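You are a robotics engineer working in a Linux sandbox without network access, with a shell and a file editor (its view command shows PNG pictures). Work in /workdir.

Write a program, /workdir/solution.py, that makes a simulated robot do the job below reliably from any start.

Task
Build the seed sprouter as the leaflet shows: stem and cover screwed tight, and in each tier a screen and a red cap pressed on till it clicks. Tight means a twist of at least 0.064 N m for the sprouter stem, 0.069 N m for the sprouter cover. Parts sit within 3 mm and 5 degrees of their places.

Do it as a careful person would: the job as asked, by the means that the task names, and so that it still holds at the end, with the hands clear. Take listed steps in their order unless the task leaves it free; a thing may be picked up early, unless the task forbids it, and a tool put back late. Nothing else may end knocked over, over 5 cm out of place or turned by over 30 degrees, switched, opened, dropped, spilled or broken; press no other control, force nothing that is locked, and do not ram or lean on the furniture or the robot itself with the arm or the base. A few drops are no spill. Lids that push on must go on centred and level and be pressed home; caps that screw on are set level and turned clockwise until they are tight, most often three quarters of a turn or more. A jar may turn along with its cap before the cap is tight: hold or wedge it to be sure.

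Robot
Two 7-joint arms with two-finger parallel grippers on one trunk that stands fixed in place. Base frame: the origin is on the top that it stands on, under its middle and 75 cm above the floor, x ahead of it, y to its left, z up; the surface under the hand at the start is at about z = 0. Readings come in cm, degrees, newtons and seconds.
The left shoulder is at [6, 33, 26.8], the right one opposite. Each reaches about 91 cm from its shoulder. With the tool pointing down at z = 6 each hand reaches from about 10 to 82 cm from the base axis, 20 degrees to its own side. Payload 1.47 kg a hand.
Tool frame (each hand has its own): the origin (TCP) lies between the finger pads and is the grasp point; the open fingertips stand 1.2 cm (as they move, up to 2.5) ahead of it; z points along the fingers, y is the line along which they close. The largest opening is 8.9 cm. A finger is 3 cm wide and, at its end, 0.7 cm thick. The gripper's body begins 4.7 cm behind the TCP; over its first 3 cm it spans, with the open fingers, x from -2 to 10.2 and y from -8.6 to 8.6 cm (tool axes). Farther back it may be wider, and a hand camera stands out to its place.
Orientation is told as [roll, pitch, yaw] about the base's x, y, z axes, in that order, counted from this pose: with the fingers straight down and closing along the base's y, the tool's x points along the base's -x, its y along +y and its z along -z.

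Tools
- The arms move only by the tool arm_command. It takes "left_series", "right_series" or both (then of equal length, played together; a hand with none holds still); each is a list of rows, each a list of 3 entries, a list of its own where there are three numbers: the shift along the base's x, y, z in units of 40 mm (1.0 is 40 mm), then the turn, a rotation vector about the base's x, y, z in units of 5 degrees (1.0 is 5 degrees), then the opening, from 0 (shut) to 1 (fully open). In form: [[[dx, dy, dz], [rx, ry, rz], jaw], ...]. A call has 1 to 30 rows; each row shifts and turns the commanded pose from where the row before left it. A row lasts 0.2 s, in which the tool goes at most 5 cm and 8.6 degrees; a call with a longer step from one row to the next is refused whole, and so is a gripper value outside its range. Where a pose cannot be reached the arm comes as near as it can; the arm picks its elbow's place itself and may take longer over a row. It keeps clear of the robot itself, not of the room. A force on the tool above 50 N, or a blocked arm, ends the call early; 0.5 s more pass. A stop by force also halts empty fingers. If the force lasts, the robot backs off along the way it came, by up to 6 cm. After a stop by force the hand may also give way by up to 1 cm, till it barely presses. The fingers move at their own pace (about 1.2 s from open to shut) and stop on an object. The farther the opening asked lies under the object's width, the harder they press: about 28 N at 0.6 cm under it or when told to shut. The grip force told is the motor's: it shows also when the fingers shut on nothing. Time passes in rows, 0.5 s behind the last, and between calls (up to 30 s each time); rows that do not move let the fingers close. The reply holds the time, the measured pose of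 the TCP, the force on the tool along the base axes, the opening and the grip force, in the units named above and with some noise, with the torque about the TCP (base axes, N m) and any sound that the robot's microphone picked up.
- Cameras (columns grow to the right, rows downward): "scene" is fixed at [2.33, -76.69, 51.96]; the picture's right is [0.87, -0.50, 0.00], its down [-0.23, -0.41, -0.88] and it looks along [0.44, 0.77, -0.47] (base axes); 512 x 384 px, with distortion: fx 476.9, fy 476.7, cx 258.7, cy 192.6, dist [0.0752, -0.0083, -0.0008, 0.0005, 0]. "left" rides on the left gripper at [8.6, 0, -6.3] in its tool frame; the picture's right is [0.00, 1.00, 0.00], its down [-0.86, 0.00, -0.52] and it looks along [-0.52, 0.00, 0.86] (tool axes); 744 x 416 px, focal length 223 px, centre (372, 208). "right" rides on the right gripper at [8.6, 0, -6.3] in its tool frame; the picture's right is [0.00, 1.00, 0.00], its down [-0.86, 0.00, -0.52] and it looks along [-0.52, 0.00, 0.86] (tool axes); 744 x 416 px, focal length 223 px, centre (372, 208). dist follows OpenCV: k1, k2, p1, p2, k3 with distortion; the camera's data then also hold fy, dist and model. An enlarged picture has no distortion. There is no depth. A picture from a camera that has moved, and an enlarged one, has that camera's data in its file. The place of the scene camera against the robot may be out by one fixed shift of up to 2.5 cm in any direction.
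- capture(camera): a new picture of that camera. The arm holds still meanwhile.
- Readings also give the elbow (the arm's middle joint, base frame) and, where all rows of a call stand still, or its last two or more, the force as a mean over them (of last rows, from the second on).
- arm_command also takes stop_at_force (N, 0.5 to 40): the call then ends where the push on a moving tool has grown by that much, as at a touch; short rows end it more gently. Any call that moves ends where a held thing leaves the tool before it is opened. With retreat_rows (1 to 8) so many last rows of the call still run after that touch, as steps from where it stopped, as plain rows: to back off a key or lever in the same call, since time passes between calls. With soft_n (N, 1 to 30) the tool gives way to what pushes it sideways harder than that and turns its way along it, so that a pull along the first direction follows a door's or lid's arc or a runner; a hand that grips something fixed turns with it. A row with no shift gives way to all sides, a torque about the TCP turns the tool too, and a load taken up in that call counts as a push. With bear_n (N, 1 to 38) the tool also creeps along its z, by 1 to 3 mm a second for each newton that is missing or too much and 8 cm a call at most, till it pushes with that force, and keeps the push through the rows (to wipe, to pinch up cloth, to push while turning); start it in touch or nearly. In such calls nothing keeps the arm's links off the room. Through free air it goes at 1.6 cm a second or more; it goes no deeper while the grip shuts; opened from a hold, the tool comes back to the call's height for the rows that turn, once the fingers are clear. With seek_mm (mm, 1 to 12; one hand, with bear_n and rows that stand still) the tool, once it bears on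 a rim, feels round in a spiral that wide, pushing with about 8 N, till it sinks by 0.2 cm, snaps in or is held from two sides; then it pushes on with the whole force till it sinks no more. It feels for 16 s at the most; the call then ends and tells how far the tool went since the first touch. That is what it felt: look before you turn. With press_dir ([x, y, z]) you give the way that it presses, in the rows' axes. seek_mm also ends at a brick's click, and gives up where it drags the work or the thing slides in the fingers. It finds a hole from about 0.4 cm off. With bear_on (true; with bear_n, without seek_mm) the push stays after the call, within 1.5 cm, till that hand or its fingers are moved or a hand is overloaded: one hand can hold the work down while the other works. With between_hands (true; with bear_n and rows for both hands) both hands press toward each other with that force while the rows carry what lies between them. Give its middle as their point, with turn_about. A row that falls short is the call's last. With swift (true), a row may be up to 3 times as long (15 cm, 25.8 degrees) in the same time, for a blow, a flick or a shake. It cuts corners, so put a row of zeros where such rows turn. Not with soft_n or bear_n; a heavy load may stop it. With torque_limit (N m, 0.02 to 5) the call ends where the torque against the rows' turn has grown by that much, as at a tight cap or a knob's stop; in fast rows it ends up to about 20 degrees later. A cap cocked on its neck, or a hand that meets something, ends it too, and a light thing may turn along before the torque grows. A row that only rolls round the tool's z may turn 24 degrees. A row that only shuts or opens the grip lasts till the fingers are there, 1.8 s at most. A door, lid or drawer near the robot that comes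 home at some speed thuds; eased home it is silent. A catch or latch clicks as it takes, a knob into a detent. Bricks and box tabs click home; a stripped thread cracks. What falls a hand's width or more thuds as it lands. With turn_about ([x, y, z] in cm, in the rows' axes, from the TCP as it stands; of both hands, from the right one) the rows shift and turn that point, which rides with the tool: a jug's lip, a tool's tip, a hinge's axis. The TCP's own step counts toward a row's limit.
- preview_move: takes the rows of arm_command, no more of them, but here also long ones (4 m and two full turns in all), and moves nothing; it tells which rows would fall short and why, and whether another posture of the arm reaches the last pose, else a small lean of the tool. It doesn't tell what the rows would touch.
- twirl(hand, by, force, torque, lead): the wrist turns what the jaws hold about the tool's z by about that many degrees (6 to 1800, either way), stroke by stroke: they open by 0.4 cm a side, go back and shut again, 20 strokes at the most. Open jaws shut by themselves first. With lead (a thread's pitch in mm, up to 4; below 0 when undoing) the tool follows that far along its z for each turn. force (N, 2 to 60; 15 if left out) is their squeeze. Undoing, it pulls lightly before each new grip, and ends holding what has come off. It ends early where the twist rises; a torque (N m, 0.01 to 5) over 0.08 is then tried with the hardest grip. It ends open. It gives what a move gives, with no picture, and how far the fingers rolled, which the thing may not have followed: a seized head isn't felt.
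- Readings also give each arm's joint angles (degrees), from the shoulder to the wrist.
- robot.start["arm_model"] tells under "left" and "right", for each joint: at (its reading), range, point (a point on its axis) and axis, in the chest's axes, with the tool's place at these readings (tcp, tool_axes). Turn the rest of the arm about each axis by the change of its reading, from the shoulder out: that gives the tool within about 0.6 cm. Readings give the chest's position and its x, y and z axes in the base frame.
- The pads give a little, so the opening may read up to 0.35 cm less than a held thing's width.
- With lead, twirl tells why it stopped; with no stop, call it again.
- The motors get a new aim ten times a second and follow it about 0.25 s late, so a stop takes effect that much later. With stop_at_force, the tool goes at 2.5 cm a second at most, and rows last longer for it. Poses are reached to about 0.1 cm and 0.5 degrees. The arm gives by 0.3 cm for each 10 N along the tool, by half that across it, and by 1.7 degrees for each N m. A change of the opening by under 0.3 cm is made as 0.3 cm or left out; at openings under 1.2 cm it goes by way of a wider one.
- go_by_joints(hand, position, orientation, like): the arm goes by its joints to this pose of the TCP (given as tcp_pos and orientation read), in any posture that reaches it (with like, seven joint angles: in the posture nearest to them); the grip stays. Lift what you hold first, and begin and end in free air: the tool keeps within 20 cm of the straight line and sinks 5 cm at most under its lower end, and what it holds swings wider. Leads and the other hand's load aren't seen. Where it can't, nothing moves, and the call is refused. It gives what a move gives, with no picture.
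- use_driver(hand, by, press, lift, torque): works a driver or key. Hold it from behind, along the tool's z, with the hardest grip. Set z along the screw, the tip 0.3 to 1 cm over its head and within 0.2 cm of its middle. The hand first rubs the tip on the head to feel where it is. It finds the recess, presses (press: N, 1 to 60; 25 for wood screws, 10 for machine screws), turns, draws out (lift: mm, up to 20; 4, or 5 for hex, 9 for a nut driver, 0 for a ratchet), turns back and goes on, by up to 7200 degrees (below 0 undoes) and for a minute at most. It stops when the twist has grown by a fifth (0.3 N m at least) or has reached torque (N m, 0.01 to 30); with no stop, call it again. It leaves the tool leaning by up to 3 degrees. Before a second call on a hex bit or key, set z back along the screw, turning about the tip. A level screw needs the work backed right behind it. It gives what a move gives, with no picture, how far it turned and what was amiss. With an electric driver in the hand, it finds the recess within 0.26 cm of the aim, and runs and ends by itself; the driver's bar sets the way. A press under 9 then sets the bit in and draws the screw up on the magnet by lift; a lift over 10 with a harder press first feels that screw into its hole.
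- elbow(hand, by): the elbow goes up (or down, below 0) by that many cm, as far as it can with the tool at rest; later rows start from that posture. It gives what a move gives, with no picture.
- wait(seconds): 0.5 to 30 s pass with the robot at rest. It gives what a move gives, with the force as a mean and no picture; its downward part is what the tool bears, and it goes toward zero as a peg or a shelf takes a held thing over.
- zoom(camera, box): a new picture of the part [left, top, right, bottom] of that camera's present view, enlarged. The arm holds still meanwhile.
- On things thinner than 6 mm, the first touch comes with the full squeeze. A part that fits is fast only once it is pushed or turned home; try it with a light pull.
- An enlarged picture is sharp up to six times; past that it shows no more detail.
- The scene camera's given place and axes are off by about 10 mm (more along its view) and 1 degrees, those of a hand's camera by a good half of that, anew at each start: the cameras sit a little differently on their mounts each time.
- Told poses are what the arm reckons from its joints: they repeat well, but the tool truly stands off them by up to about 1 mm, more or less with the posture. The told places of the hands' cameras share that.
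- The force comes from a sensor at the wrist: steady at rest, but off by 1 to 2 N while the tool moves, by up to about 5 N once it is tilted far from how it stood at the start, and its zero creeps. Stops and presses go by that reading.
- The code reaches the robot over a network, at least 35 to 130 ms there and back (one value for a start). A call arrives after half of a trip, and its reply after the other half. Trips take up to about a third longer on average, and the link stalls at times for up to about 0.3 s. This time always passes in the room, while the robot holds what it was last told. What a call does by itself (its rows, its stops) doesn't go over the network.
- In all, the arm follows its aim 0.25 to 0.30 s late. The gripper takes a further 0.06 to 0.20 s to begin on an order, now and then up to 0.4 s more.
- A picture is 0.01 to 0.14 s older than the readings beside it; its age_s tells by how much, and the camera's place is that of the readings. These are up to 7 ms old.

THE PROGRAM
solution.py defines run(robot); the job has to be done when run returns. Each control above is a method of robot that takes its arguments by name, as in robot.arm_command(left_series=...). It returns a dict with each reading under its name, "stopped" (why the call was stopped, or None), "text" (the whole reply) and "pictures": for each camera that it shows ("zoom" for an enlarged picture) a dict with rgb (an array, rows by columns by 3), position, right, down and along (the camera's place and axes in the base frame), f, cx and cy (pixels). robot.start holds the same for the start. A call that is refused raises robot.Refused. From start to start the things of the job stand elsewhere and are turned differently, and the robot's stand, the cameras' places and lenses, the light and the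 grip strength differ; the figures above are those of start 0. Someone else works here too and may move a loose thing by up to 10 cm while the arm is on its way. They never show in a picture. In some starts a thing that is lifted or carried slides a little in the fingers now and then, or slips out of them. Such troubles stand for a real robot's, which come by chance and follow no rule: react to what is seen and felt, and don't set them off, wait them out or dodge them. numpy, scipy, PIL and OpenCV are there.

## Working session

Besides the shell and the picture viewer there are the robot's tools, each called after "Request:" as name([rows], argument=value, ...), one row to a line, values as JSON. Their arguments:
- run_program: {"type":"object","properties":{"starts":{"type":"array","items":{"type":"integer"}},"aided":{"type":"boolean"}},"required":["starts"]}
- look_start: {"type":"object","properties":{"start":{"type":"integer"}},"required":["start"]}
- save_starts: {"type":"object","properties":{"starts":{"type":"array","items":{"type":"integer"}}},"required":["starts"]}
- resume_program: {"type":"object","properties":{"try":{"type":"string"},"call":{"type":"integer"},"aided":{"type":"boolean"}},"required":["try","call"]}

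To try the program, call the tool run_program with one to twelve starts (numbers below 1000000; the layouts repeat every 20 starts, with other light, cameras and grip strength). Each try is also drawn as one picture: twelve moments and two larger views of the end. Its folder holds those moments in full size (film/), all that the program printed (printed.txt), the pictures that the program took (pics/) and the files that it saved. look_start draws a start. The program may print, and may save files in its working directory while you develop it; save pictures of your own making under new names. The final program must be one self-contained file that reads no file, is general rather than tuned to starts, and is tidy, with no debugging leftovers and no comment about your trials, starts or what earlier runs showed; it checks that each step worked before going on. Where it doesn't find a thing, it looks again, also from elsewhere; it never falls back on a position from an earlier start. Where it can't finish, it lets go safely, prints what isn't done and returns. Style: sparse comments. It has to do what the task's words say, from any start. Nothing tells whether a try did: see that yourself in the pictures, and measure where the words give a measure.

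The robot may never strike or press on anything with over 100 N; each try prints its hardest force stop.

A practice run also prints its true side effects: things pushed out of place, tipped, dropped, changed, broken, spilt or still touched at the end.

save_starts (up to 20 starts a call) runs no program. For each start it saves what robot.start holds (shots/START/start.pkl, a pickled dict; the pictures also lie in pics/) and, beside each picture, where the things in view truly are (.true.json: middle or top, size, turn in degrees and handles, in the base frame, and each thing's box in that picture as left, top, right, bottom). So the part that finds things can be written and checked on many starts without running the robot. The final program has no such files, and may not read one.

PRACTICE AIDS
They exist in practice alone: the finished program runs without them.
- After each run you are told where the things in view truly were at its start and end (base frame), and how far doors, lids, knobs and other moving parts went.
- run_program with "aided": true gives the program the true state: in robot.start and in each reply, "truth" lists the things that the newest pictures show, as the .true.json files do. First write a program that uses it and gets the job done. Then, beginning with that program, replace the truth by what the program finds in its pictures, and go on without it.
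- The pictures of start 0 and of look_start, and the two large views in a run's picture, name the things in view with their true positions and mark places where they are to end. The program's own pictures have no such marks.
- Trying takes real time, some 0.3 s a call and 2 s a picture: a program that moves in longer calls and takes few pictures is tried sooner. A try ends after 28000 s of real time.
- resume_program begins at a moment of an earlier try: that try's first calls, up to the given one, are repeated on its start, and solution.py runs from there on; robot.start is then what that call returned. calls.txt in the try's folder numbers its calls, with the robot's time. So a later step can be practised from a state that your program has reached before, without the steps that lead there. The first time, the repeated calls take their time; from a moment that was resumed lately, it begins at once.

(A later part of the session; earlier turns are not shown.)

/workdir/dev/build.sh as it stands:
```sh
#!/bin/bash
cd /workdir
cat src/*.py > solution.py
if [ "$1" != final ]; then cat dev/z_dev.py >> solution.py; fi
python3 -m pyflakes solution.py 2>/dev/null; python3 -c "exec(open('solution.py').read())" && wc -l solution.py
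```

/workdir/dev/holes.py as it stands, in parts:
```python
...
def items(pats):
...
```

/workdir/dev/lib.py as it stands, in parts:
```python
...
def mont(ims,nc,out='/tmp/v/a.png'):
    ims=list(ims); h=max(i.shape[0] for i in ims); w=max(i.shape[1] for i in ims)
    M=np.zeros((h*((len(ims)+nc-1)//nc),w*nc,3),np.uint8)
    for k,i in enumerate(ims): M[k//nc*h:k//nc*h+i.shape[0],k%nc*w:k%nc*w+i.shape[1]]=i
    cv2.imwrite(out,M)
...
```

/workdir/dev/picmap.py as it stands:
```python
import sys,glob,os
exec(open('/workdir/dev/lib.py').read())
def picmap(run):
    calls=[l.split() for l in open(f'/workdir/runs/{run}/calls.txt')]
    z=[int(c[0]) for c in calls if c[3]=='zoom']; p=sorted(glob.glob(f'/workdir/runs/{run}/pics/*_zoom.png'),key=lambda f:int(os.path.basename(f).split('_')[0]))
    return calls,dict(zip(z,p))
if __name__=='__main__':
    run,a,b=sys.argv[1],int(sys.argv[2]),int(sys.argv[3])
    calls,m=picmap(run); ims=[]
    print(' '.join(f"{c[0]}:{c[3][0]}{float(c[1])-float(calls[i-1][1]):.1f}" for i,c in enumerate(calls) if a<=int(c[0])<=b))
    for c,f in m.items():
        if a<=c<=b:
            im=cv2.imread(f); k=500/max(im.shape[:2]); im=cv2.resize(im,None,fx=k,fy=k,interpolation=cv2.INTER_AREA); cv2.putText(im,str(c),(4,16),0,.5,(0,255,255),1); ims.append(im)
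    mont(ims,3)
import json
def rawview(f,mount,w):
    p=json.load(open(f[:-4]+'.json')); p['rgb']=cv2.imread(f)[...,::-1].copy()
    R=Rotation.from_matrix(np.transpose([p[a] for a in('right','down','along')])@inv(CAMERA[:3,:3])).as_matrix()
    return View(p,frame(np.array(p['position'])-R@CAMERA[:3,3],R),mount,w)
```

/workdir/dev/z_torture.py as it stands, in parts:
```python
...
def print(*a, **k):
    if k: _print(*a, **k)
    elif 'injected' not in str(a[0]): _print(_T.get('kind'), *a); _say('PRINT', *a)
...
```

Request:
resume_program(try="049_start304", call=543, aided=true)

```text
start 304: the program ran to its end; ended at 1191 s after 6 calls; force stops 0; side effects: none; picture: runs/055_start304/film.png
truly, at the start (base frame, cm): sprouter tier middle [43.5, 16.7, 2.4], turned -80.0 degrees; seed screen middle [42.5, -15.0, 2.0], turned -90.0 degrees; sprouter tier middle [42.3, 33.6, 2.4], turned -148.0 degrees; seed screen middle [42.9, -27.4, 2.0], turned -105.0 degrees; sprouter tier middle [28.0, 30.0, 2.4], turned -90.0 degrees; seed screen middle [21.9, -28.1, 2.0], turned 70.0 degrees; sprouter stem middle [44.5, 0.0, 6.0], turned -90.0 degrees; siphon cap middle [15.0, 3.3, 0.8], turned -48.0 degrees; siphon cap middle [15.0, -17.7, 0.8], turned 7.0 degrees; siphon cap middle [30.3, -19.6, 1.7], turned 146.0 degrees; sprouter cover middle [27.5, 15.5, 2.5], turned -90.0 degrees; sprouter leaflet middle [63.8, -4.0, 13.3], turned -90.0 degrees; sprouter work board middle [35.0, 0.0, 1.1], turned -90.0 degrees; sprouter base middle [30.0, 0.0, 3.0], turned -90.0 degrees; orange t-shirt middle [68.6, 29.3, 3.2], its own corners (two of the hem, then the upper outer ends) [[70.0, 21.1, 0.2], [68.2, 27.9, 0.2], [78.9, 34.0, 0.1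], [61.1, 23.6, 0.1]], the middle of its top edge [71.1, 37.0, 0.6], 19% lying open
truly, at the end (base frame, cm): sprouter tier middle [30.1, -0.1, 5.4], turned -89.0 degrees; seed screen middle [30.2, -0.1, 5.3], turned -88.0 degrees; sprouter tier middle [30.1, -0.2, 11.5], turned -107.0 degrees; seed screen middle [30.1, -0.1, 11.4], turned -104.0 degrees; sprouter tier middle [30.2, -0.1, 8.4], turned -90.0 degrees; seed screen middle [30.3, -0.1, 8.3], turned -90.0 degrees; sprouter stem middle [30.2, -0.2, 9.0], turned -54.0 degrees; siphon cap middle [26.5, -0.2, 5.5], turned 65.0 degrees; siphon cap middle [26.7, 0.9, 11.6], turned 56.0 degrees; sprouter cover middle [30.2, -0.2, 14.5], turned 140.0 degrees; sprouter base middle [30.2, -0.2, 3.0], turned -90.0 degrees; sprouter work board middle [35.0, -0.1, 1.1], turned -90.0 degrees; sprouter leaflet middle [63.8, -4.0, 13.3], turned -90.0 degrees
[('siphon cap', [26.5, -0.2, 5.5], 65.0, 0), ('siphon cap', [26.7, 0.9, 11.6], 56.0, 0), ('siphon cap', [27.5, -0.1, 8.9], -89.0, 51), ('sprouter base', [30.2, -0.2, 3.0], -90.0, 0)]
```

Request:
resume_program(try="049_start309", call=498, aided=true)

```text
start 309: the program ran to its end; ended at 1124 s after 6 calls; force stops 0; side effects: none; picture: runs/056_start309/film.png
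truly, at the start (base frame, cm): sprouter tier middle [46.9, 16.9, 2.4], turned 25.0 degrees; seed screen middle [45.5, -15.7, 2.0], turned -78.0 degrees; sprouter tier middle [53.4, 33.0, 2.4], turned -167.0 degrees; seed screen middle [47.5, -28.5, 2.0], turned -90.0 degrees; sprouter tier middle [23.8, 32.4, 2.2], turned 12.0 degrees; seed screen middle [32.9, -30.6, 2.0], turned 22.0 degrees; sprouter stem middle [49.5, 0.0, 6.0], turned -90.0 degrees; siphon cap middle [21.3, 3.9, 0.8], turned 81.0 degrees; siphon cap middle [19.7, -1.5, 0.8], turned -20.0 degrees; siphon cap middle [54.7, -3.5, 1.7], turned -170.0 degrees; sprouter cover middle [24.3, 15.0, 2.4], turned 108.0 degrees; sprouter base middle [35.0, 0.0, 3.0], turned -90.0 degrees; sprouter work board middle [40.0, 0.0, 1.1], turned -90.0 degrees; sprouter leaflet middle [68.8, -4.1, 13.3], turned -92.0 degrees
truly, at the end (base frame, cm): sprouter tier middle [35.3, 0.0, 5.4], turned -90.0 degrees; seed screen middle [35.3, 0.0, 5.3], turned -89.0 degrees; sprouter tier middle [35.3, -0.1, 11.4], turned -90.0 degrees; seed screen middle [35.3, -0.1, 11.3], turned -90.0 degrees; sprouter tier middle [35.3, 0.0, 8.4], turned -90.0 degrees; seed screen middle [35.4, 0.0, 8.3], turned -90.0 degrees; sprouter stem middle [35.3, -0.1, 9.0], turned -132.0 degrees; siphon cap middle [31.7, -0.1, 5.5], turned -13.0 degrees; siphon cap middle [31.7, -0.1, 8.5], turned 26.0 degrees; siphon cap middle [31.7, 0.0, 11.5], turned 8.0 degrees; sprouter cover middle [35.3, -0.1, 14.5], turned -1.0 degrees; sprouter base middle [35.3, -0.1, 3.0], turned -91.0 degrees; sprouter work board middle [40.1, 0.0, 1.1], turned -90.0 degrees
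[('siphon cap', [31.7, -0.1, 5.5], -13.0, 0), ('siphon cap', [31.7, -0.1, 8.5], 26.0, 0), ('siphon cap', [31.7, 0.0, 11.5], 8.0, 0), ('sprouter base', [35.3, -0.1, 3.0], -91.0, 0)]
```

```bash
cd /workdir && dev/build.sh final && cmp solution.py dev/final_049.py && echo restored; ls runs/049_start304 runs/055_start304 runs/055_start304/film; head -3 runs/055_start304/calls.txt; tail -8 runs/055_start304/calls.txt; python3 - <<'E'
def calls(r): return {int(l.split()[0]):(float(l.split()[1]),l.split()[3]) for l in open(f'runs/{r}/calls.txt') if l[0].isdigit()}
for a,b in (('049_start304','055_start304'),('050_start313','052_start313'),('050_start318','053_start318'),('049_start309','056_start309')):
    A,B=calls(a),calls(b); out=[]; last=0
    for k in sorted(A):
        if k in B:
            d=B[k][0]-A[k][0]
            if abs(d-last)>0.45: out.append(f'{k}:{A[k][1][:4]}@{A[k][0]:.0f}s {d-last:+.1f}')
            last=d
    print(a,len(A),len(B),out[:25])
E
```

```text
1570 solution.py
restored
runs/049_start304:
calls.txt
film.png
printed.txt
solution.py

runs/055_start304:
calls.txt
film
film.png
pics
printed.txt
solution.py

runs/055_start304/film:
00_0s.png
01_49s.png
02_98s.png
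03_128s.png
04_198s.png
05_281s.png
06_393s.png
07_549s.png
08_758s.png
09_893s.png
10_1047s.png
11_1191s.png
1 4.5 s go_by_joints
2 6.8 s go_by_joints
3 6.9 s zoom
542 1177.0 s zoom
543 1179.6 s go_by_joints
544 1182.5 s go_by_joints
545 1183.7 s arm_command
546 1183.8 s capture
547 1189.7 s go_by_joints
548 1190.9 s arm_command
549 1191.0 s capture
049_start304 543 549 ['276:arm_@604s +0.7', '277:arm_@605s +1.1', '285:arm_@617s -2.3', '327:arm_@707s -1.3', '329:arm_@711s -0.5', '380:go_b@816s +0.6', '381:arm_@819s +0.8', '407:go_b@868s -0.9', '419:arm_@905s -0.8', '447:arm_@965s +0.8', '448:arm_@968s -0.9', '481:arm_@1036s -1.6', '496:arm_@1080s +2.0', '521:arm_@1152s -4.9', '524:arm_@1158s -0.8', '526:arm_@1163s -1.8', '529:arm_@1167s -0.6', '540:go_b@1185s +1.0']
050_start313 528 534 ['313:go_b@681s -0.7', '354:go_b@766s -0.7', '355:go_b@769s -0.9', '383:arm_@824s -0.7', '413:go_b@900s -0.8', '415:arm_@908s -0.8', '426:arm_@932s -0.7', '434:arm_@950s -1.0', '435:arm_@953s +0.6', '436:arm_@954s +0.9', '439:arm_@960s -1.4', '467:arm_@1009s -0.5', '468:arm_@1016s +0.8', '478:arm_@1048s -2.4', '483:arm_@1065s -1.6', '488:arm_@1080s -1.1', '513:arm_@1150s -1.0']
050_start318 513 519 []
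049_start309 498 504 ['247:go_b@534s -0.6', '280:arm_@611s -1.1', '291:go_b@641s +0.8', '296:arm_@654s +0.8', '363:go_b@798s -0.7', '364:arm_@801s -0.7', '379:arm_@827s +0.8', '393:go_b@864s -0.8', '394:arm_@870s -0.8', '404:go_b@887s +0.8', '406:go_b@894s +0.8', '431:go_b@943s -0.6', '432:arm_@946s -0.8', '438:arm_@962s +1.1', '483:arm_@1088s +3.2', '495:go_b@1108s -2.4', '498:go_b@1112s +0.7']
```

View /workdir/runs/049_start304/film.png

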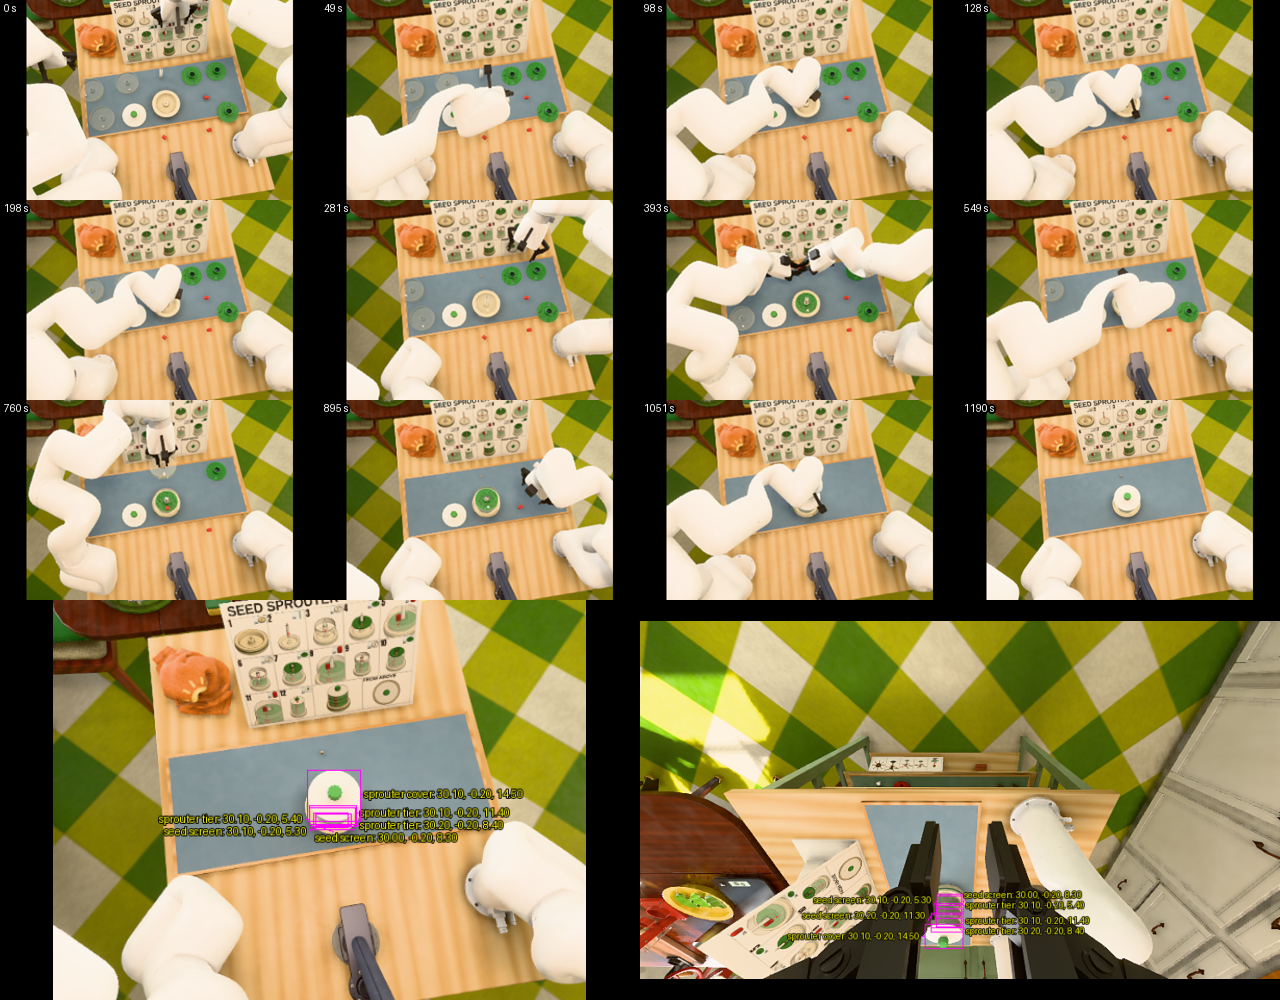

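Request:
run_program(starts=[324,325,326,327,328,329,330,331,332,333])

```text
start 324: the program ran to its end; ended at 1402 s after 652 calls; force stops 0; side effects: none; picture: runs/057_start324/film.png
truly, at the start (base frame, cm): sprouter tier middle [43.5, 16.7, 2.4], turned -80.0 degrees; seed screen middle [42.5, -15.0, 2.0], turned -90.0 degrees; sprouter tier middle [42.3, 33.6, 2.4], turned -148.0 degrees; seed screen middle [42.9, -27.4, 2.0], turned -105.0 degrees; sprouter tier middle [28.0, 30.0, 2.4], turned -90.0 degrees; seed screen middle [21.9, -28.1, 2.0], turned 70.0 degrees; sprouter stem middle [44.5, 0.0, 6.0], turned -90.0 degrees; siphon cap middle [15.0, 3.3, 0.8], turned -48.0 degrees; siphon cap middle [15.0, -17.7, 0.8], turned 7.0 degrees; siphon cap middle [30.3, -19.6, 1.7], turned 146.0 degrees; sprouter cover middle [27.5, 15.5, 2.5], turned -90.0 degrees; sprouter leaflet middle [63.8, -4.0, 13.3], turned -90.0 degrees; sprouter work board middle [35.0, 0.0, 1.1], turned -90.0 degrees; sprouter base middle [30.0, 0.0, 3.0], turned -90.0 degrees
truly, at the end (base frame, cm): sprouter tier middle [30.2, -0.2, 5.4], turned -89.0 degrees; seed screen middle [30.2, -0.1, 5.3], turned -88.0 degrees; sprouter tier middle [30.1, -0.2, 11.4], turned -90.0 degrees; seed screen middle [30.1, -0.2, 11.3], turned -89.0 degrees; sprouter tier middle [30.1, -0.2, 8.4], turned -91.0 degrees; seed screen middle [30.1, -0.2, 8.3], turned -90.0 degrees; sprouter stem middle [30.1, -0.2, 9.0], turned -54.0 degrees; siphon cap middle [26.5, -0.1, 8.5], turned -11.0 degrees; sprouter cover middle [30.1, -0.2, 14.5], turned 153.0 degrees
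Looking again: the cap does not go into its place.
The sprouter is built.

start 325: the program ran to its end; ended at 1227 s after 544 calls; force stops 0; side effects: none; picture: runs/057_start325/film.png
truly, at the start (base frame, cm): sprouter tier middle [47.5, 15.5, 2.4], turned -90.0 degrees; seed screen middle [47.5, -15.0, 2.0], turned -90.0 degrees; sprouter tier middle [49.4, 33.4, 2.4], turned 155.0 degrees; seed screen middle [48.8, -30.2, 2.0], turned 14.0 degrees; sprouter tier middle [31.3, 24.6, 2.4], turned 138.0 degrees; seed screen middle [30.4, -30.8, 2.0], turned -132.0 degrees; sprouter stem middle [49.5, 0.0, 6.0], turned -90.0 degrees; siphon cap middle [27.1, -15.3, 1.7], turned -118.0 degrees; siphon cap middle [21.2, -9.8, 0.8], turned -122.0 degrees; siphon cap middle [48.3, -3.4, 1.7], turned 137.0 degrees; sprouter cover middle [19.9, 5.1, 2.0], turned 75.0 degrees; sprouter base middle [35.0, 0.0, 3.0], turned -90.0 degrees; sprouter work board middle [40.0, 0.0, 1.1], turned -90.0 degrees; sprouter leaflet middle [67.5, -4.0, 13.3], turned -90.0 degrees; orange t-shirt middle [73.6, 29.3, 3.2], its own corners (two of the hem, then the upper outer ends) [[75.0, 21.1, 0.2], [73.2, 27.9, 0.2], [83.9, 33.9, 0.1], [66.1, 23.6, 0.1]], the middle of its top edge [76.1, 37.0, 0.6], 19% lying open
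truly, at the end (base frame, cm): sprouter tier middle [35.2, -0.2, 5.4], turned -89.0 degrees; seed screen middle [35.2, -0.2, 5.3], turned -89.0 degrees; sprouter tier middle [35.2, -0.2, 11.4], turned -88.0 degrees; seed screen middle [35.2, -0.2, 11.3], turned -88.0 degrees; sprouter tier middle [35.2, -0.2, 8.4], turned -89.0 degrees; seed screen middle [35.2, -0.2, 8.3], turned -89.0 degrees; sprouter stem middle [35.2, -0.1, 9.0], turned -131.0 degrees; siphon cap middle [31.6, -0.3, 8.5], turned 11.0 degrees; siphon cap middle [31.6, -0.3, 11.5], turned 172.0 degrees; siphon cap middle [31.6, -0.2, 5.5], turned 20.0 degrees; sprouter cover middle [35.2, -0.1, 14.5], turned 99.0 degrees
Looking again: the tier is not where it was expected.
The sprouter is built.

start 326: the program ran to its end; ended at 1132 s after 503 calls; force stops 0; side effects: none; picture: runs/057_start326/film.png
truly, at the start (base frame, cm): sprouter tier middle [47.5, 15.5, 2.4], turned -90.0 degrees; seed screen middle [48.9, -16.5, 2.0], turned -90.0 degrees; sprouter tier middle [53.3, 33.3, 2.4], turned 165.0 degrees; seed screen middle [45.1, -31.8, 2.0], turned 49.0 degrees; sprouter tier middle [35.5, 28.0, 2.4], turned 2.0 degrees; seed screen middle [24.5, -28.3, 1.9], turned 34.0 degrees; sprouter stem middle [49.5, 0.0, 6.0], turned -90.0 degrees; siphon cap middle [21.0, -6.0, 0.8], turned -139.0 degrees; siphon cap middle [23.7, -11.5, 0.8], turned -1.0 degrees; siphon cap middle [54.5, -30.0, 1.7], turned -146.0 degrees; sprouter cover middle [19.4, 18.9, 1.6], turned -153.0 degrees; sprouter base middle [35.0, 0.0, 3.0], turned -90.0 degrees; sprouter leaflet middle [69.3, -4.5, 13.3], turned -93.0 degrees; sprouter work board middle [40.0, 0.0, 1.1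], turned -90.0 degrees
truly, at the end (base frame, cm): sprouter tier middle [35.2, -0.2, 5.4], turned -89.0 degrees; seed screen middle [35.2, -0.2, 5.3], turned -89.0 degrees; sprouter tier middle [35.3, -0.2, 11.4], turned -90.0 degrees; seed screen middle [35.3, -0.1, 11.3], turned -90.0 degrees; sprouter tier middle [35.3, -0.2, 8.4], turned -88.0 degrees; seed screen middle [35.3, -0.1, 8.3], turned -88.0 degrees; sprouter stem middle [35.2, -0.1, 9.0], turned -132.0 degrees; siphon cap middle [31.6, -0.2, 5.5], turned 24.0 degrees; siphon cap middle [31.7, -0.3, 8.5], turned 2.0 degrees; siphon cap middle [31.7, -0.2, 11.5], turned 26.0 degrees; sprouter cover middle [35.2, -0.1, 14.5], turned -121.0 degrees
The sprouter is built.

start 327: the program ran to its end; ended at 1298 s after 581 calls; force stops 0; side effects: none; picture: runs/057_start327/film.png
truly, at the start (base frame, cm): sprouter tier middle [47.5, 15.5, 2.4], turned -90.0 degrees; seed screen middle [49.6, -14.6, 2.0], turned -76.0 degrees; sprouter tier middle [40.5, 34.4, 2.4], turned 112.0 degrees; seed screen middle [47.5, -28.5, 2.0], turned -90.0 degrees; sprouter tier middle [23.5, 32.6, 2.2], turned -4.0 degrees; seed screen middle [23.3, -26.4, 1.8], turned -91.0 degrees; sprouter stem middle [49.5, 0.0, 6.0], turned -90.0 degrees; siphon cap middle [26.2, 0.6, 1.7], turned -121.0 degrees; siphon cap middle [28.0, -17.6, 1.7], turned -114.0 degrees; siphon cap middle [44.7, -0.2, 1.7], turned -149.0 degrees; sprouter cover middle [25.3, 17.5, 2.5], turned -71.0 degrees; sprouter base middle [35.0, 0.0, 3.0], turned -90.0 degrees; sprouter work board middle [40.0, 0.0, 1.1], turned -90.0 degrees; sprouter leaflet middle [67.5, -4.0, 13.3], turned -90.0 degrees; orange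 t-shirt middle [73.6, 29.3, 3.2], its own corners (two of the hem, then the upper outer ends) [[75.0, 21.1, 0.2], [73.2, 27.9, 0.2], [83.9, 33.9, 0.1], [66.1, 23.6, 0.1]], the middle of its top edge [76.1, 37.0, 0.6], 19% lying open
truly, at the end (base frame, cm): sprouter tier middle [35.1, -0.2, 5.4], turned -89.0 degrees; seed screen middle [35.1, -0.2, 5.3], turned -89.0 degrees; sprouter tier middle [35.1, -0.3, 11.4], turned -88.0 degrees; seed screen middle [35.2, -0.3, 11.3], turned -87.0 degrees; sprouter tier middle [35.1, -0.2, 8.4], turned -90.0 degrees; seed screen middle [35.2, -0.2, 8.3], turned -90.0 degrees; sprouter stem middle [35.1, -0.2, 9.0], turned -49.0 degrees; siphon cap middle [31.5, -0.2, 8.5], turned -22.0 degrees; siphon cap middle [31.5, -0.4, 11.5], turned -156.0 degrees; siphon cap middle [31.5, -0.2, 5.5], turned -23.0 degrees; sprouter cover middle [35.1, -0.2, 14.5], turned -117.0 degrees
Looking again: the cap is not where it was expected.
The sprouter is built.

start 328: the program ran to its end; ended at 1094 s after 490 calls; force stops 0; side effects: none; picture: runs/057_start328/film.png
truly, at the start (base frame, cm): sprouter tier middle [42.5, 15.5, 2.4], turned -90.0 degrees; seed screen middle [39.0, -14.4, 2.0], turned 12.0 degrees; sprouter tier middle [45.0, 33.5, 2.4], turned -4.0 degrees; seed screen middle [40.1, -30.3, 2.0], turned -161.0 degrees; sprouter tier middle [22.5, 32.1, 2.4], turned 109.0 degrees; seed screen middle [21.3, -25.7, 2.0], turned 17.0 degrees; sprouter stem middle [44.5, 0.0, 6.0], turned -90.0 degrees; siphon cap middle [23.8, -15.4, 1.7], turned -113.0 degrees; siphon cap middle [20.7, -5.0, 1.7], turned -134.0 degrees; siphon cap middle [30.5, -26.8, 1.7], turned 90.0 degrees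; sprouter cover middle [19.8, 14.1, 2.4], turned -86.0 degrees; sprouter leaflet middle [62.5, -4.0, 13.3], turned -90.0 degrees; sprouter work board middle [35.0, 0.0, 1.1], turned -90.0 degrees; sprouter base middle [30.0, 0.0, 3.0], turned -90.0 degrees
truly, at the end (base frame, cm): sprouter tier middle [30.2, -0.1, 5.4], turned -89.0 degrees; seed screen middle [30.2, -0.1, 5.3], turned -89.0 degrees; sprouter tier middle [30.2, -0.1, 11.4], turned -88.0 degrees; seed screen middle [30.2, -0.2, 11.3], turned -89.0 degrees; sprouter tier middle [30.3, -0.1, 8.4], turned -89.0 degrees; seed screen middle [30.2, -0.1, 8.3], turned -89.0 degrees; sprouter stem middle [30.2, -0.1, 9.0], turned -126.0 degrees; siphon cap middle [26.7, -0.2, 8.5], turned -23.0 degrees; siphon cap middle [26.6, -0.2, 5.5], turned 28.0 degrees; siphon cap middle [26.6, -0.2, 11.5], turned 13.0 degrees; sprouter cover middle [30.2, -0.1, 14.5], turned -170.0 degrees
The sprouter is built.

start 329: the program ran to its end; ended at 1217 s after 530 calls; force stops 0; side effects: none; picture: runs/057_start329/film.png
truly, at the start (base frame, cm): sprouter tier middle [46.9, 16.9, 2.4], turned 25.0 degrees; seed screen middle [45.5, -15.7, 2.0], turned -78.0 degrees; sprouter tier middle [53.4, 33.0, 2.4], turned -167.0 degrees; seed screen middle [47.5, -28.5, 2.0], turned -90.0 degrees; sprouter tier middle [23.8, 32.4, 2.2], turned 12.0 degrees; seed screen middle [32.9, -30.6, 2.0], turned 22.0 degrees; sprouter stem middle [49.5, 0.0, 6.0], turned -90.0 degrees; siphon cap middle [21.3, 3.9, 0.8], turned 81.0 degrees; siphon cap middle [19.7, -1.5, 0.8], turned -20.0 degrees; siphon cap middle [54.7, -3.5, 1.7], turned -170.0 degrees; sprouter cover middle [24.3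, 15.0, 2.4], turned 108.0 degrees; sprouter base middle [35.0, 0.0, 3.0], turned -90.0 degrees; sprouter work board middle [40.0, 0.0, 1.1], turned -90.0 degrees; sprouter leaflet middle [68.8, -4.1, 13.3], turned -92.0 degrees
truly, at the end (base frame, cm): sprouter tier middle [35.2, -0.2, 5.4], turned -89.0 degrees; seed screen middle [35.2, -0.1, 5.3], turned -88.0 degrees; sprouter tier middle [35.2, -0.2, 11.4], turned -90.0 degrees; seed screen middle [35.2, -0.2, 11.3], turned -89.0 degrees; sprouter tier middle [35.3, -0.2, 8.4], turned -91.0 degrees; seed screen middle [35.3, -0.2, 8.3], turned -91.0 degrees; sprouter stem middle [35.2, -0.2, 9.0], turned -49.0 degrees; siphon cap middle [31.6, -0.3, 5.5], turned 1.0 degrees; siphon cap middle [31.7, -0.2, 8.5], turned 25.0 degrees; siphon cap middle [31.6, -0.2, 11.5], turned 15.0 degrees; sprouter cover middle [35.2, -0.2, 14.5], turned 132.0 degrees
Looking again: the left arm fell short of its aim.
The sprouter is built.

start 330: the program ran to its end; ended at 1203 s after 543 calls; force stops 0; side effects: none; picture: runs/057_start330/film.png
truly, at the start (base frame, cm): sprouter tier middle [47.4, 18.0, 2.4], turned -65.0 degrees; seed screen middle [47.5, -15.0, 2.0], turned -90.0 degrees; sprouter tier middle [54.1, 34.6, 2.4], turned 9.0 degrees; seed screen middle [47.5, -28.5, 2.0], turned -90.0 degrees; sprouter tier middle [33.0, 30.0, 2.4], turned -90.0 degrees; seed screen middle [31.1, -29.7, 2.0], turned -5.0 degrees; sprouter stem middle [49.5, 0.0, 6.0], turned -90.0 degrees; siphon cap middle [25.1, -21.8, 1.7], turned 141.0 degrees; siphon cap middle [25.2, -0.9, 1.7], turned 136.0 degrees; siphon cap middle [36.2, -12.5, 1.7], turned -174.0 degrees; sprouter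 cover middle [32.5, 15.5, 2.5], turned -90.0 degrees; sprouter work board middle [40.0, 0.0, 1.1], turned -90.0 degrees; sprouter base middle [35.0, 0.0, 3.0], turned -90.0 degrees; sprouter leaflet middle [68.2, -4.4, 13.3], turned -88.0 degrees; orange t-shirt middle [73.6, 29.3, 3.2], its own corners (two of the hem, then the upper outer ends) [[75.0, 21.1, 0.2], [73.2, 27.9, 0.2], [83.9, 33.9, 0.1], [66.1, 23.6, 0.1]], the middle of its top edge [76.1, 37.0, 0.6], 19% lying open
truly, at the end (base frame, cm): sprouter tier middle [35.2, -0.1, 5.4], turned -88.0 degrees; seed screen middle [35.2, 0.0, 5.3], turned -87.0 degrees; sprouter tier middle [35.1, 0.0, 11.4], turned -88.0 degrees; seed screen middle [35.2, 0.0, 11.3], turned -87.0 degrees; sprouter tier middle [35.2, 0.0, 8.4], turned -91.0 degrees; seed screen middle [35.2, 0.0, 8.3], turned -91.0 degrees; sprouter stem middle [35.2, -0.1, 9.0], turned -131.0 degrees; siphon cap middle [31.5, -0.2, 11.5], turned -97.0 degrees; siphon cap middle [31.6, 0.0, 8.5], turned 166.0 degrees; siphon cap middle [31.6, -0.2, 5.5], turned 12.0 degrees; sprouter cover middle [35.2, -0.1, 14.5], turned -58.0 degrees
Looking again: the cap is not where it was expected.
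The sprouter is built.

start 331: the program ran to its end; ended at 1148 s after 513 calls; force stops 0; side effects: none; picture: runs/057_start331/film.png
truly, at the start (base frame, cm): sprouter tier middle [47.5, 15.5, 2.4], turned -90.0 degrees; seed screen middle [49.1, -8.0, 2.0], turned 10.0 degrees; sprouter tier middle [42.9, 31.1, 2.4], turned 37.0 degrees; seed screen middle [49.8, -27.6, 2.0], turned -82.0 degrees; sprouter tier middle [24.8, 30.7, 2.4], turned -98.0 degrees; seed screen middle [28.9, -27.9, 2.0], turned 106.0 degrees; sprouter stem middle [49.5, 0.0, 6.0], turned -90.0 degrees; siphon cap middle [23.0, -3.4, 0.8], turned -132.0 degrees; siphon cap middle [26.4, -12.1, 1.7], turned 92.0 degrees; siphon cap middle [37.5, -15.1, 1.7], turned 120.0 degrees; sprouter cover middle [33.3, 14.4, 2.5], turned -169.0 degrees; sprouter work board middle [40.0, 0.0, 1.1], turned -90.0 degrees; sprouter base middle [35.0, 0.0, 3.0], turned -90.0 degrees; sprouter leaflet middle [69.7, -4.3, 13.3], turned -93.0 degrees; orange t-shirt middle [73.6, 29.3, 3.2], its own corners (two of the hem, then the upper outer ends) [[75.0, 21.1, 0.2], [73.2, 27.9, 0.2], [83.9, 33.9, 0.1], [66.1, 23.6, 0.1]], the middle of its top edge [76.1, 37.0, 0.6], 19% lying open
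truly, at the end (base frame, cm): sprouter tier middle [35.1, -0.2, 5.4], turned -89.0 degrees; seed screen middle [35.1, -0.2, 5.3], turned -88.0 degrees; sprouter tier middle [35.1, -0.2, 8.4], turned -89.0 degrees; seed screen middle [35.1, -0.2, 11.3], turned -91.0 degrees; sprouter tier middle [35.1, -0.2, 11.4], turned -91.0 degrees; seed screen middle [35.1, -0.1, 8.3], turned -89.0 degrees; sprouter stem middle [35.1, -0.2, 9.0], turned -49.0 degrees; siphon cap middle [31.5, -0.2, 11.5], turned -12.0 degrees; siphon cap middle [31.5, -0.3, 8.5], turned -11.0 degrees; siphon cap middle [31.5, -0.3, 5.5], turned 27.0 degrees; sprouter cover middle [35.1, -0.2, 14.5], turned -148.0 degrees
Looking again: the cap is not where it was expected.
The sprouter is built.

start 332: the program ran to its end; ended at 1187 s after 537 calls; force stops 0; side effects: none; picture: runs/057_start332/film.png
truly, at the start (base frame, cm): sprouter tier middle [45.2, 17.4, 2.4], turned 86.0 degrees; seed screen middle [47.5, -15.0, 2.0], turned -90.0 degrees; sprouter tier middle [55.9, 32.5, 2.3], turned 77.0 degrees; seed screen middle [47.5, -28.5, 2.0], turned -90.0 degrees; sprouter tier middle [28.9, 33.1, 2.4], turned -23.0 degrees; seed screen middle [26.7, -16.2, 2.0], turned -83.0 degrees; sprouter stem middle [49.5, 0.0, 6.0], turned -90.0 degrees; siphon cap middle [25.4, -26.1, 1.7], turned 152.0 degrees; siphon cap middle [22.2, -1.2, 0.8], turned 103.0 degrees; siphon cap middle [38.7, -15.2, 1.7], turned 99.0 degrees; sprouter cover middle [22.7, 14.6, 2.2], turned 166.0 degrees; sprouter work board middle [40.0, 0.0, 1.1], turned -90.0 degrees; sprouter base middle [35.0, 0.0, 3.0], turned -90.0 degrees; sprouter leaflet middle [70.7, -4.2, 13.3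], turned -93.0 degrees; orange t-shirt middle [73.6, 29.3, 3.2], its own corners (two of the hem, then the upper outer ends) [[75.0, 21.1, 0.2], [73.2, 27.9, 0.2], [83.9, 33.9, 0.1], [66.1, 23.6, 0.1]], the middle of its top edge [76.1, 37.0, 0.6], 19% lying open
truly, at the end (base frame, cm): sprouter tier middle [35.2, -0.1, 5.4], turned -88.0 degrees; seed screen middle [35.2, 0.0, 8.3], turned -89.0 degrees; sprouter tier middle [35.2, 0.0, 11.4], turned -90.0 degrees; seed screen middle [35.2, -0.1, 11.3], turned -90.0 degrees; sprouter tier middle [35.2, 0.0, 8.4], turned -89.0 degrees; seed screen middle [35.2, 0.0, 5.3], turned -87.0 degrees; sprouter stem middle [35.2, 0.0, 9.0], turned -131.0 degrees; siphon cap middle [31.6, 0.0, 11.5], turned 154.0 degrees; siphon cap middle [31.6, -0.2, 5.5], turned -9.0 degrees; siphon cap middle [31.6, 0.0, 8.5], turned -7.0 degrees; sprouter cover middle [35.2, 0.0, 14.5], turned 118.0 degrees
The sprouter is built.

start 333: the program ran to its end; ended at 1209 s after 539 calls; force stops 0; side effects: none; picture: runs/057_start333/film.png
truly, at the start (base frame, cm): sprouter tier middle [47.5, 15.5, 2.4], turned -90.0 degrees; seed screen middle [47.5, -15.0, 2.0], turned -90.0 degrees; sprouter tier middle [50.4, 33.1, 2.4], turned 71.0 degrees; seed screen middle [44.6, -30.1, 2.0], turned 28.0 degrees; sprouter tier middle [27.4, 31.0, 2.4], turned -146.0 degrees; seed screen middle [21.4, -15.2, 1.6], turned 88.0 degrees; sprouter stem middle [49.5, 0.0, 6.0], turned -90.0 degrees; siphon cap middle [20.0, -30.1, 0.8], turned -8.0 degrees; siphon cap middle [21.3, -5.1, 0.8], turned 106.0 degrees; siphon cap middle [53.1, -7.5, 1.7], turned 100.0 degrees; sprouter cover middle [32.5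, 15.5, 2.5], turned -90.0 degrees; sprouter base middle [35.0, 0.0, 3.0], turned -90.0 degrees; sprouter work board middle [40.0, 0.0, 1.1], turned -90.0 degrees; sprouter leaflet middle [67.5, -4.0, 13.3], turned -90.0 degrees; orange t-shirt middle [73.6, 29.3, 3.2], its own corners (two of the hem, then the upper outer ends) [[75.0, 21.1, 0.2], [73.2, 27.9, 0.2], [83.9, 33.9, 0.1], [66.1, 23.6, 0.1]], the middle of its top edge [76.1, 37.0, 0.6], 19% lying open
truly, at the end (base frame, cm): sprouter tier middle [35.2, -0.1, 5.4], turned -89.0 degrees; seed screen middle [35.3, 0.0, 5.3], turned -90.0 degrees; sprouter tier middle [35.2, -0.1, 11.4], turned -88.0 degrees; seed screen middle [35.2, 0.0, 11.3], turned -88.0 degrees; sprouter tier middle [35.2, 0.0, 8.4], turned -90.0 degrees; seed screen middle [35.3, 0.0, 8.3], turned -90.0 degrees; sprouter stem middle [35.2, -0.1, 9.0], turned -132.0 degrees; siphon cap middle [31.6, -0.2, 11.5], turned 25.0 degrees; siphon cap middle [31.6, -0.1, 5.5], turned 2.0 degrees; siphon cap middle [31.6, -0.1, 8.5], turned 10.0 degrees; sprouter cover middle [35.2, -0.1, 14.5], turned -51.0 degrees
Looking again: stopped in row 3 (right hand): the held thing left the tool; the commanded pose is now the measured one.
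The sprouter is built.
```

```bash
cd /workdir && cmp solution.py dev/final_049.py && echo "final in place"; mkdir -p /tmp/v; cat > /tmp/sheet.py <<'E'
import sys
exec(open('/workdir/dev/picmap.py').read().split("if __name__")[0])
run,a,b,k,nc=sys.argv[1],*map(int,sys.argv[2:6])
calls,m=picmap(run); ims=[]
for c,f in m.items():
    if a<=c<=b:
        im=cv2.imread(f); s=k/max(im.shape[:2]); im=cv2.resize(im,None,fx=s,fy=s,interpolation=cv2.INTER_AREA)
        cv2.putText(im,str(c),(3,13),0,.45,(0,0,0),3); cv2.putText(im,str(c),(3,13),0,.45,(0,255,255),1); ims.append(im)
mont(ims,nc,sys.argv[6]); print(len(ims))
E
python3 /tmp/sheet.py 057_start324 130 660 130 12 /tmp/v/a.png
```

```text
final in place
85
```

View /tmp/v/a.png

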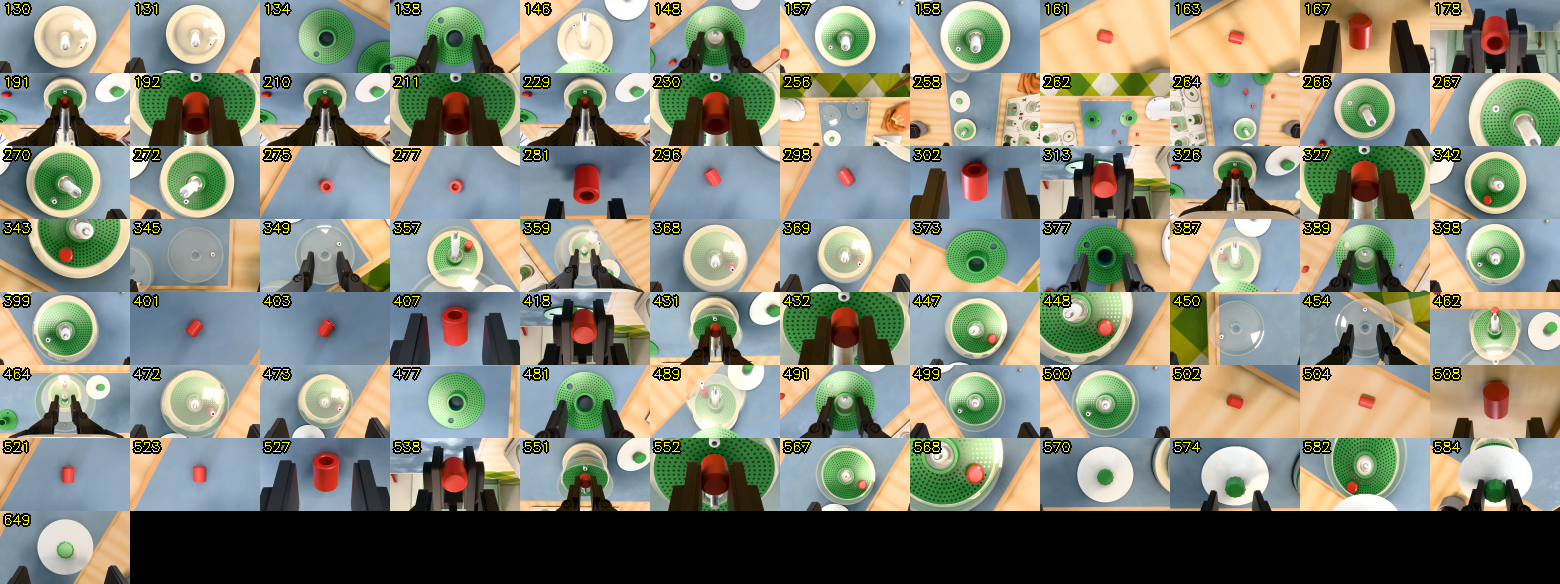

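```bash
cd /workdir; cmp solution.py dev/final_049.py && echo same; wc -l solution.py; python3 -m py_compile solution.py && echo compiles; grep -nE "open\(|pickle|truth|imwrite|\.save\(|np\.load|import " solution.py; echo; grep -n "#" solution.py | head -60; echo; for d in runs/057_start*; do echo "== $d"; cat $d/printed.txt; done
```

```text
same
1570 solution.py
compiles
6:import cv2
7:import numpy as np
8:from numpy.linalg import inv, norm
9:from scipy.optimize import least_squares
10:from scipy.spatial.transform import Rotation

1042:        # The corners of slanted fingers reach into gaps.
1116:    # Looking
1239:    # Handling
1375:    # Building
1388:        # Rubbing would turn the stack, so the part is lifted between touches.

== runs/057_start324
Looking again: the cap does not go into its place.
The sprouter is built.
== runs/057_start325
Looking again: the tier is not where it was expected.
The sprouter is built.
== runs/057_start326
The sprouter is built.
== runs/057_start327
Looking again: the cap is not where it was expected.
The sprouter is built.
== runs/057_start328
The sprouter is built.
== runs/057_start329
Looking again: the left arm fell short of its aim.
The sprouter is built.
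== runs/057_start330
Looking again: the cap is not where it was expected.
The sprouter is built.
== runs/057_start331
Looking again: the cap is not where it was expected.
The sprouter is built.
== runs/057_start332
The sprouter is built.
== runs/057_start333
Looking again: stopped in row 3 (right hand): the held thing left the tool; the commanded pose is now the measured one.
The sprouter is built.
```

```bash
cd /workdir; ls runs | tail -50; cat /tmp/sheet.py 2>/dev/null; ls runs/057_start333; ls runs/057_start333/film
```

```text
043_start222
043_start223
043_start224
043_start225
044_start220
044_start221
044_start222
044_start223
044_start224
044_start225
045_start1
046_start1
047_start1
048_start0
049_start300
049_start301
049_start302
049_start303
049_start304
049_start305
049_start306
049_start307
049_start308
049_start309
050_start310
050_start311
050_start312
050_start313
050_start314
050_start315
050_start316
050_start317
050_start318
050_start319
051_start312
052_start313
053_start318
054_start302
055_start304
056_start309
057_start324
057_start325
057_start326
057_start327
057_start328
057_start329
057_start330
057_start331
057_start332
057_start333
import sys
exec(open('/workdir/dev/picmap.py').read().split("if __name__")[0])
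run,a,b,k,nc=sys.argv[1],*map(int,sys.argv[2:6])
calls,m=picmap(run); ims=[]
for c,f in m.items():
    if a<=c<=b:
        im=cv2.imread(f); s=k/max(im.shape[:2]); im=cv2.resize(im,None,fx=s,fy=s,interpolation=cv2.INTER_AREA)
        cv2.putText(im,str(c),(3,13),0,.45,(0,0,0),3); cv2.putText(im,str(c),(3,13),0,.45,(0,255,255),1); ims.append(im)
mont(ims,nc,sys.argv[6]); print(len(ims))
calls.txt
film
film.png
pics
printed.txt
solution.py
00_0s.png
01_55s.png
02_94s.png
03_147s.png
04_226s.png
05_284s.png
06_397s.png
07_501s.png
08_695s.png
09_955s.png
10_1062s.png
11_1209s.png
```

```bash
cd /workdir; mkdir -p /tmp/v; cat dev/picmap.py | head -40; for r in 057_start333 049_start304 057_start327 057_start330 057_start331 057_start325; do echo == $r; wc -l runs/$r/calls.txt; ls runs/$r/pics/*.png | wc -l; done; grep -n -i "left the tool\|thud" runs/057_start3*/calls.txt | head; head -5 runs/057_start333/calls.txt; cat runs/049_start304/printed.txt
```

```text
import sys,glob,os
exec(open('/workdir/dev/lib.py').read())
def picmap(run):
    calls=[l.split() for l in open(f'/workdir/runs/{run}/calls.txt')]
    z=[int(c[0]) for c in calls if c[3]=='zoom']; p=sorted(glob.glob(f'/workdir/runs/{run}/pics/*_zoom.png'),key=lambda f:int(os.path.basename(f).split('_')[0]))
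    return calls,dict(zip(z,p))
if __name__=='__main__':
    run,a,b=sys.argv[1],int(sys.argv[2]),int(sys.argv[3])
    calls,m=picmap(run); ims=[]
    print(' '.join(f"{c[0]}:{c[3][0]}{float(c[1])-float(calls[i-1][1]):.1f}" for i,c in enumerate(calls) if a<=int(c[0])<=b))
    for c,f in m.items():
        if a<=c<=b:
            im=cv2.imread(f); k=500/max(im.shape[:2]); im=cv2.resize(im,None,fx=k,fy=k,interpolation=cv2.INTER_AREA); cv2.putText(im,str(c),(4,16),0,.5,(0,255,255),1); ims.append(im)
    mont(ims,3)
import json
def rawview(f,mount,w):
    p=json.load(open(f[:-4]+'.json')); p['rgb']=cv2.imread(f)[...,::-1].copy()
    R=Rotation.from_matrix(np.transpose([p[a] for a in('right','down','along')])@inv(CAMERA[:3,:3])).as_matrix()
    return View(p,frame(np.array(p['position'])-R@CAMERA[:3,3],R),mount,w)
== 057_start333
538 runs/057_start333/calls.txt
100
== 049_start304
543 runs/049_start304/calls.txt
0
== 057_start327
581 runs/057_start327/calls.txt
104
== 057_start330
543 runs/057_start330/calls.txt
102
== 057_start331
513 runs/057_start331/calls.txt
100
== 057_start325
544 runs/057_start325/calls.txt
99
1 4.3 s go_by_joints
2 6.5 s go_by_joints
3 6.6 s zoom
4 8.8 s go_by_joints
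5 8.9 s zoom
Looking again: the tier is not where it was expected.
The sprouter is built.ls: cannot access 'runs/049_start304/pics/*.png': No such file or directory
```

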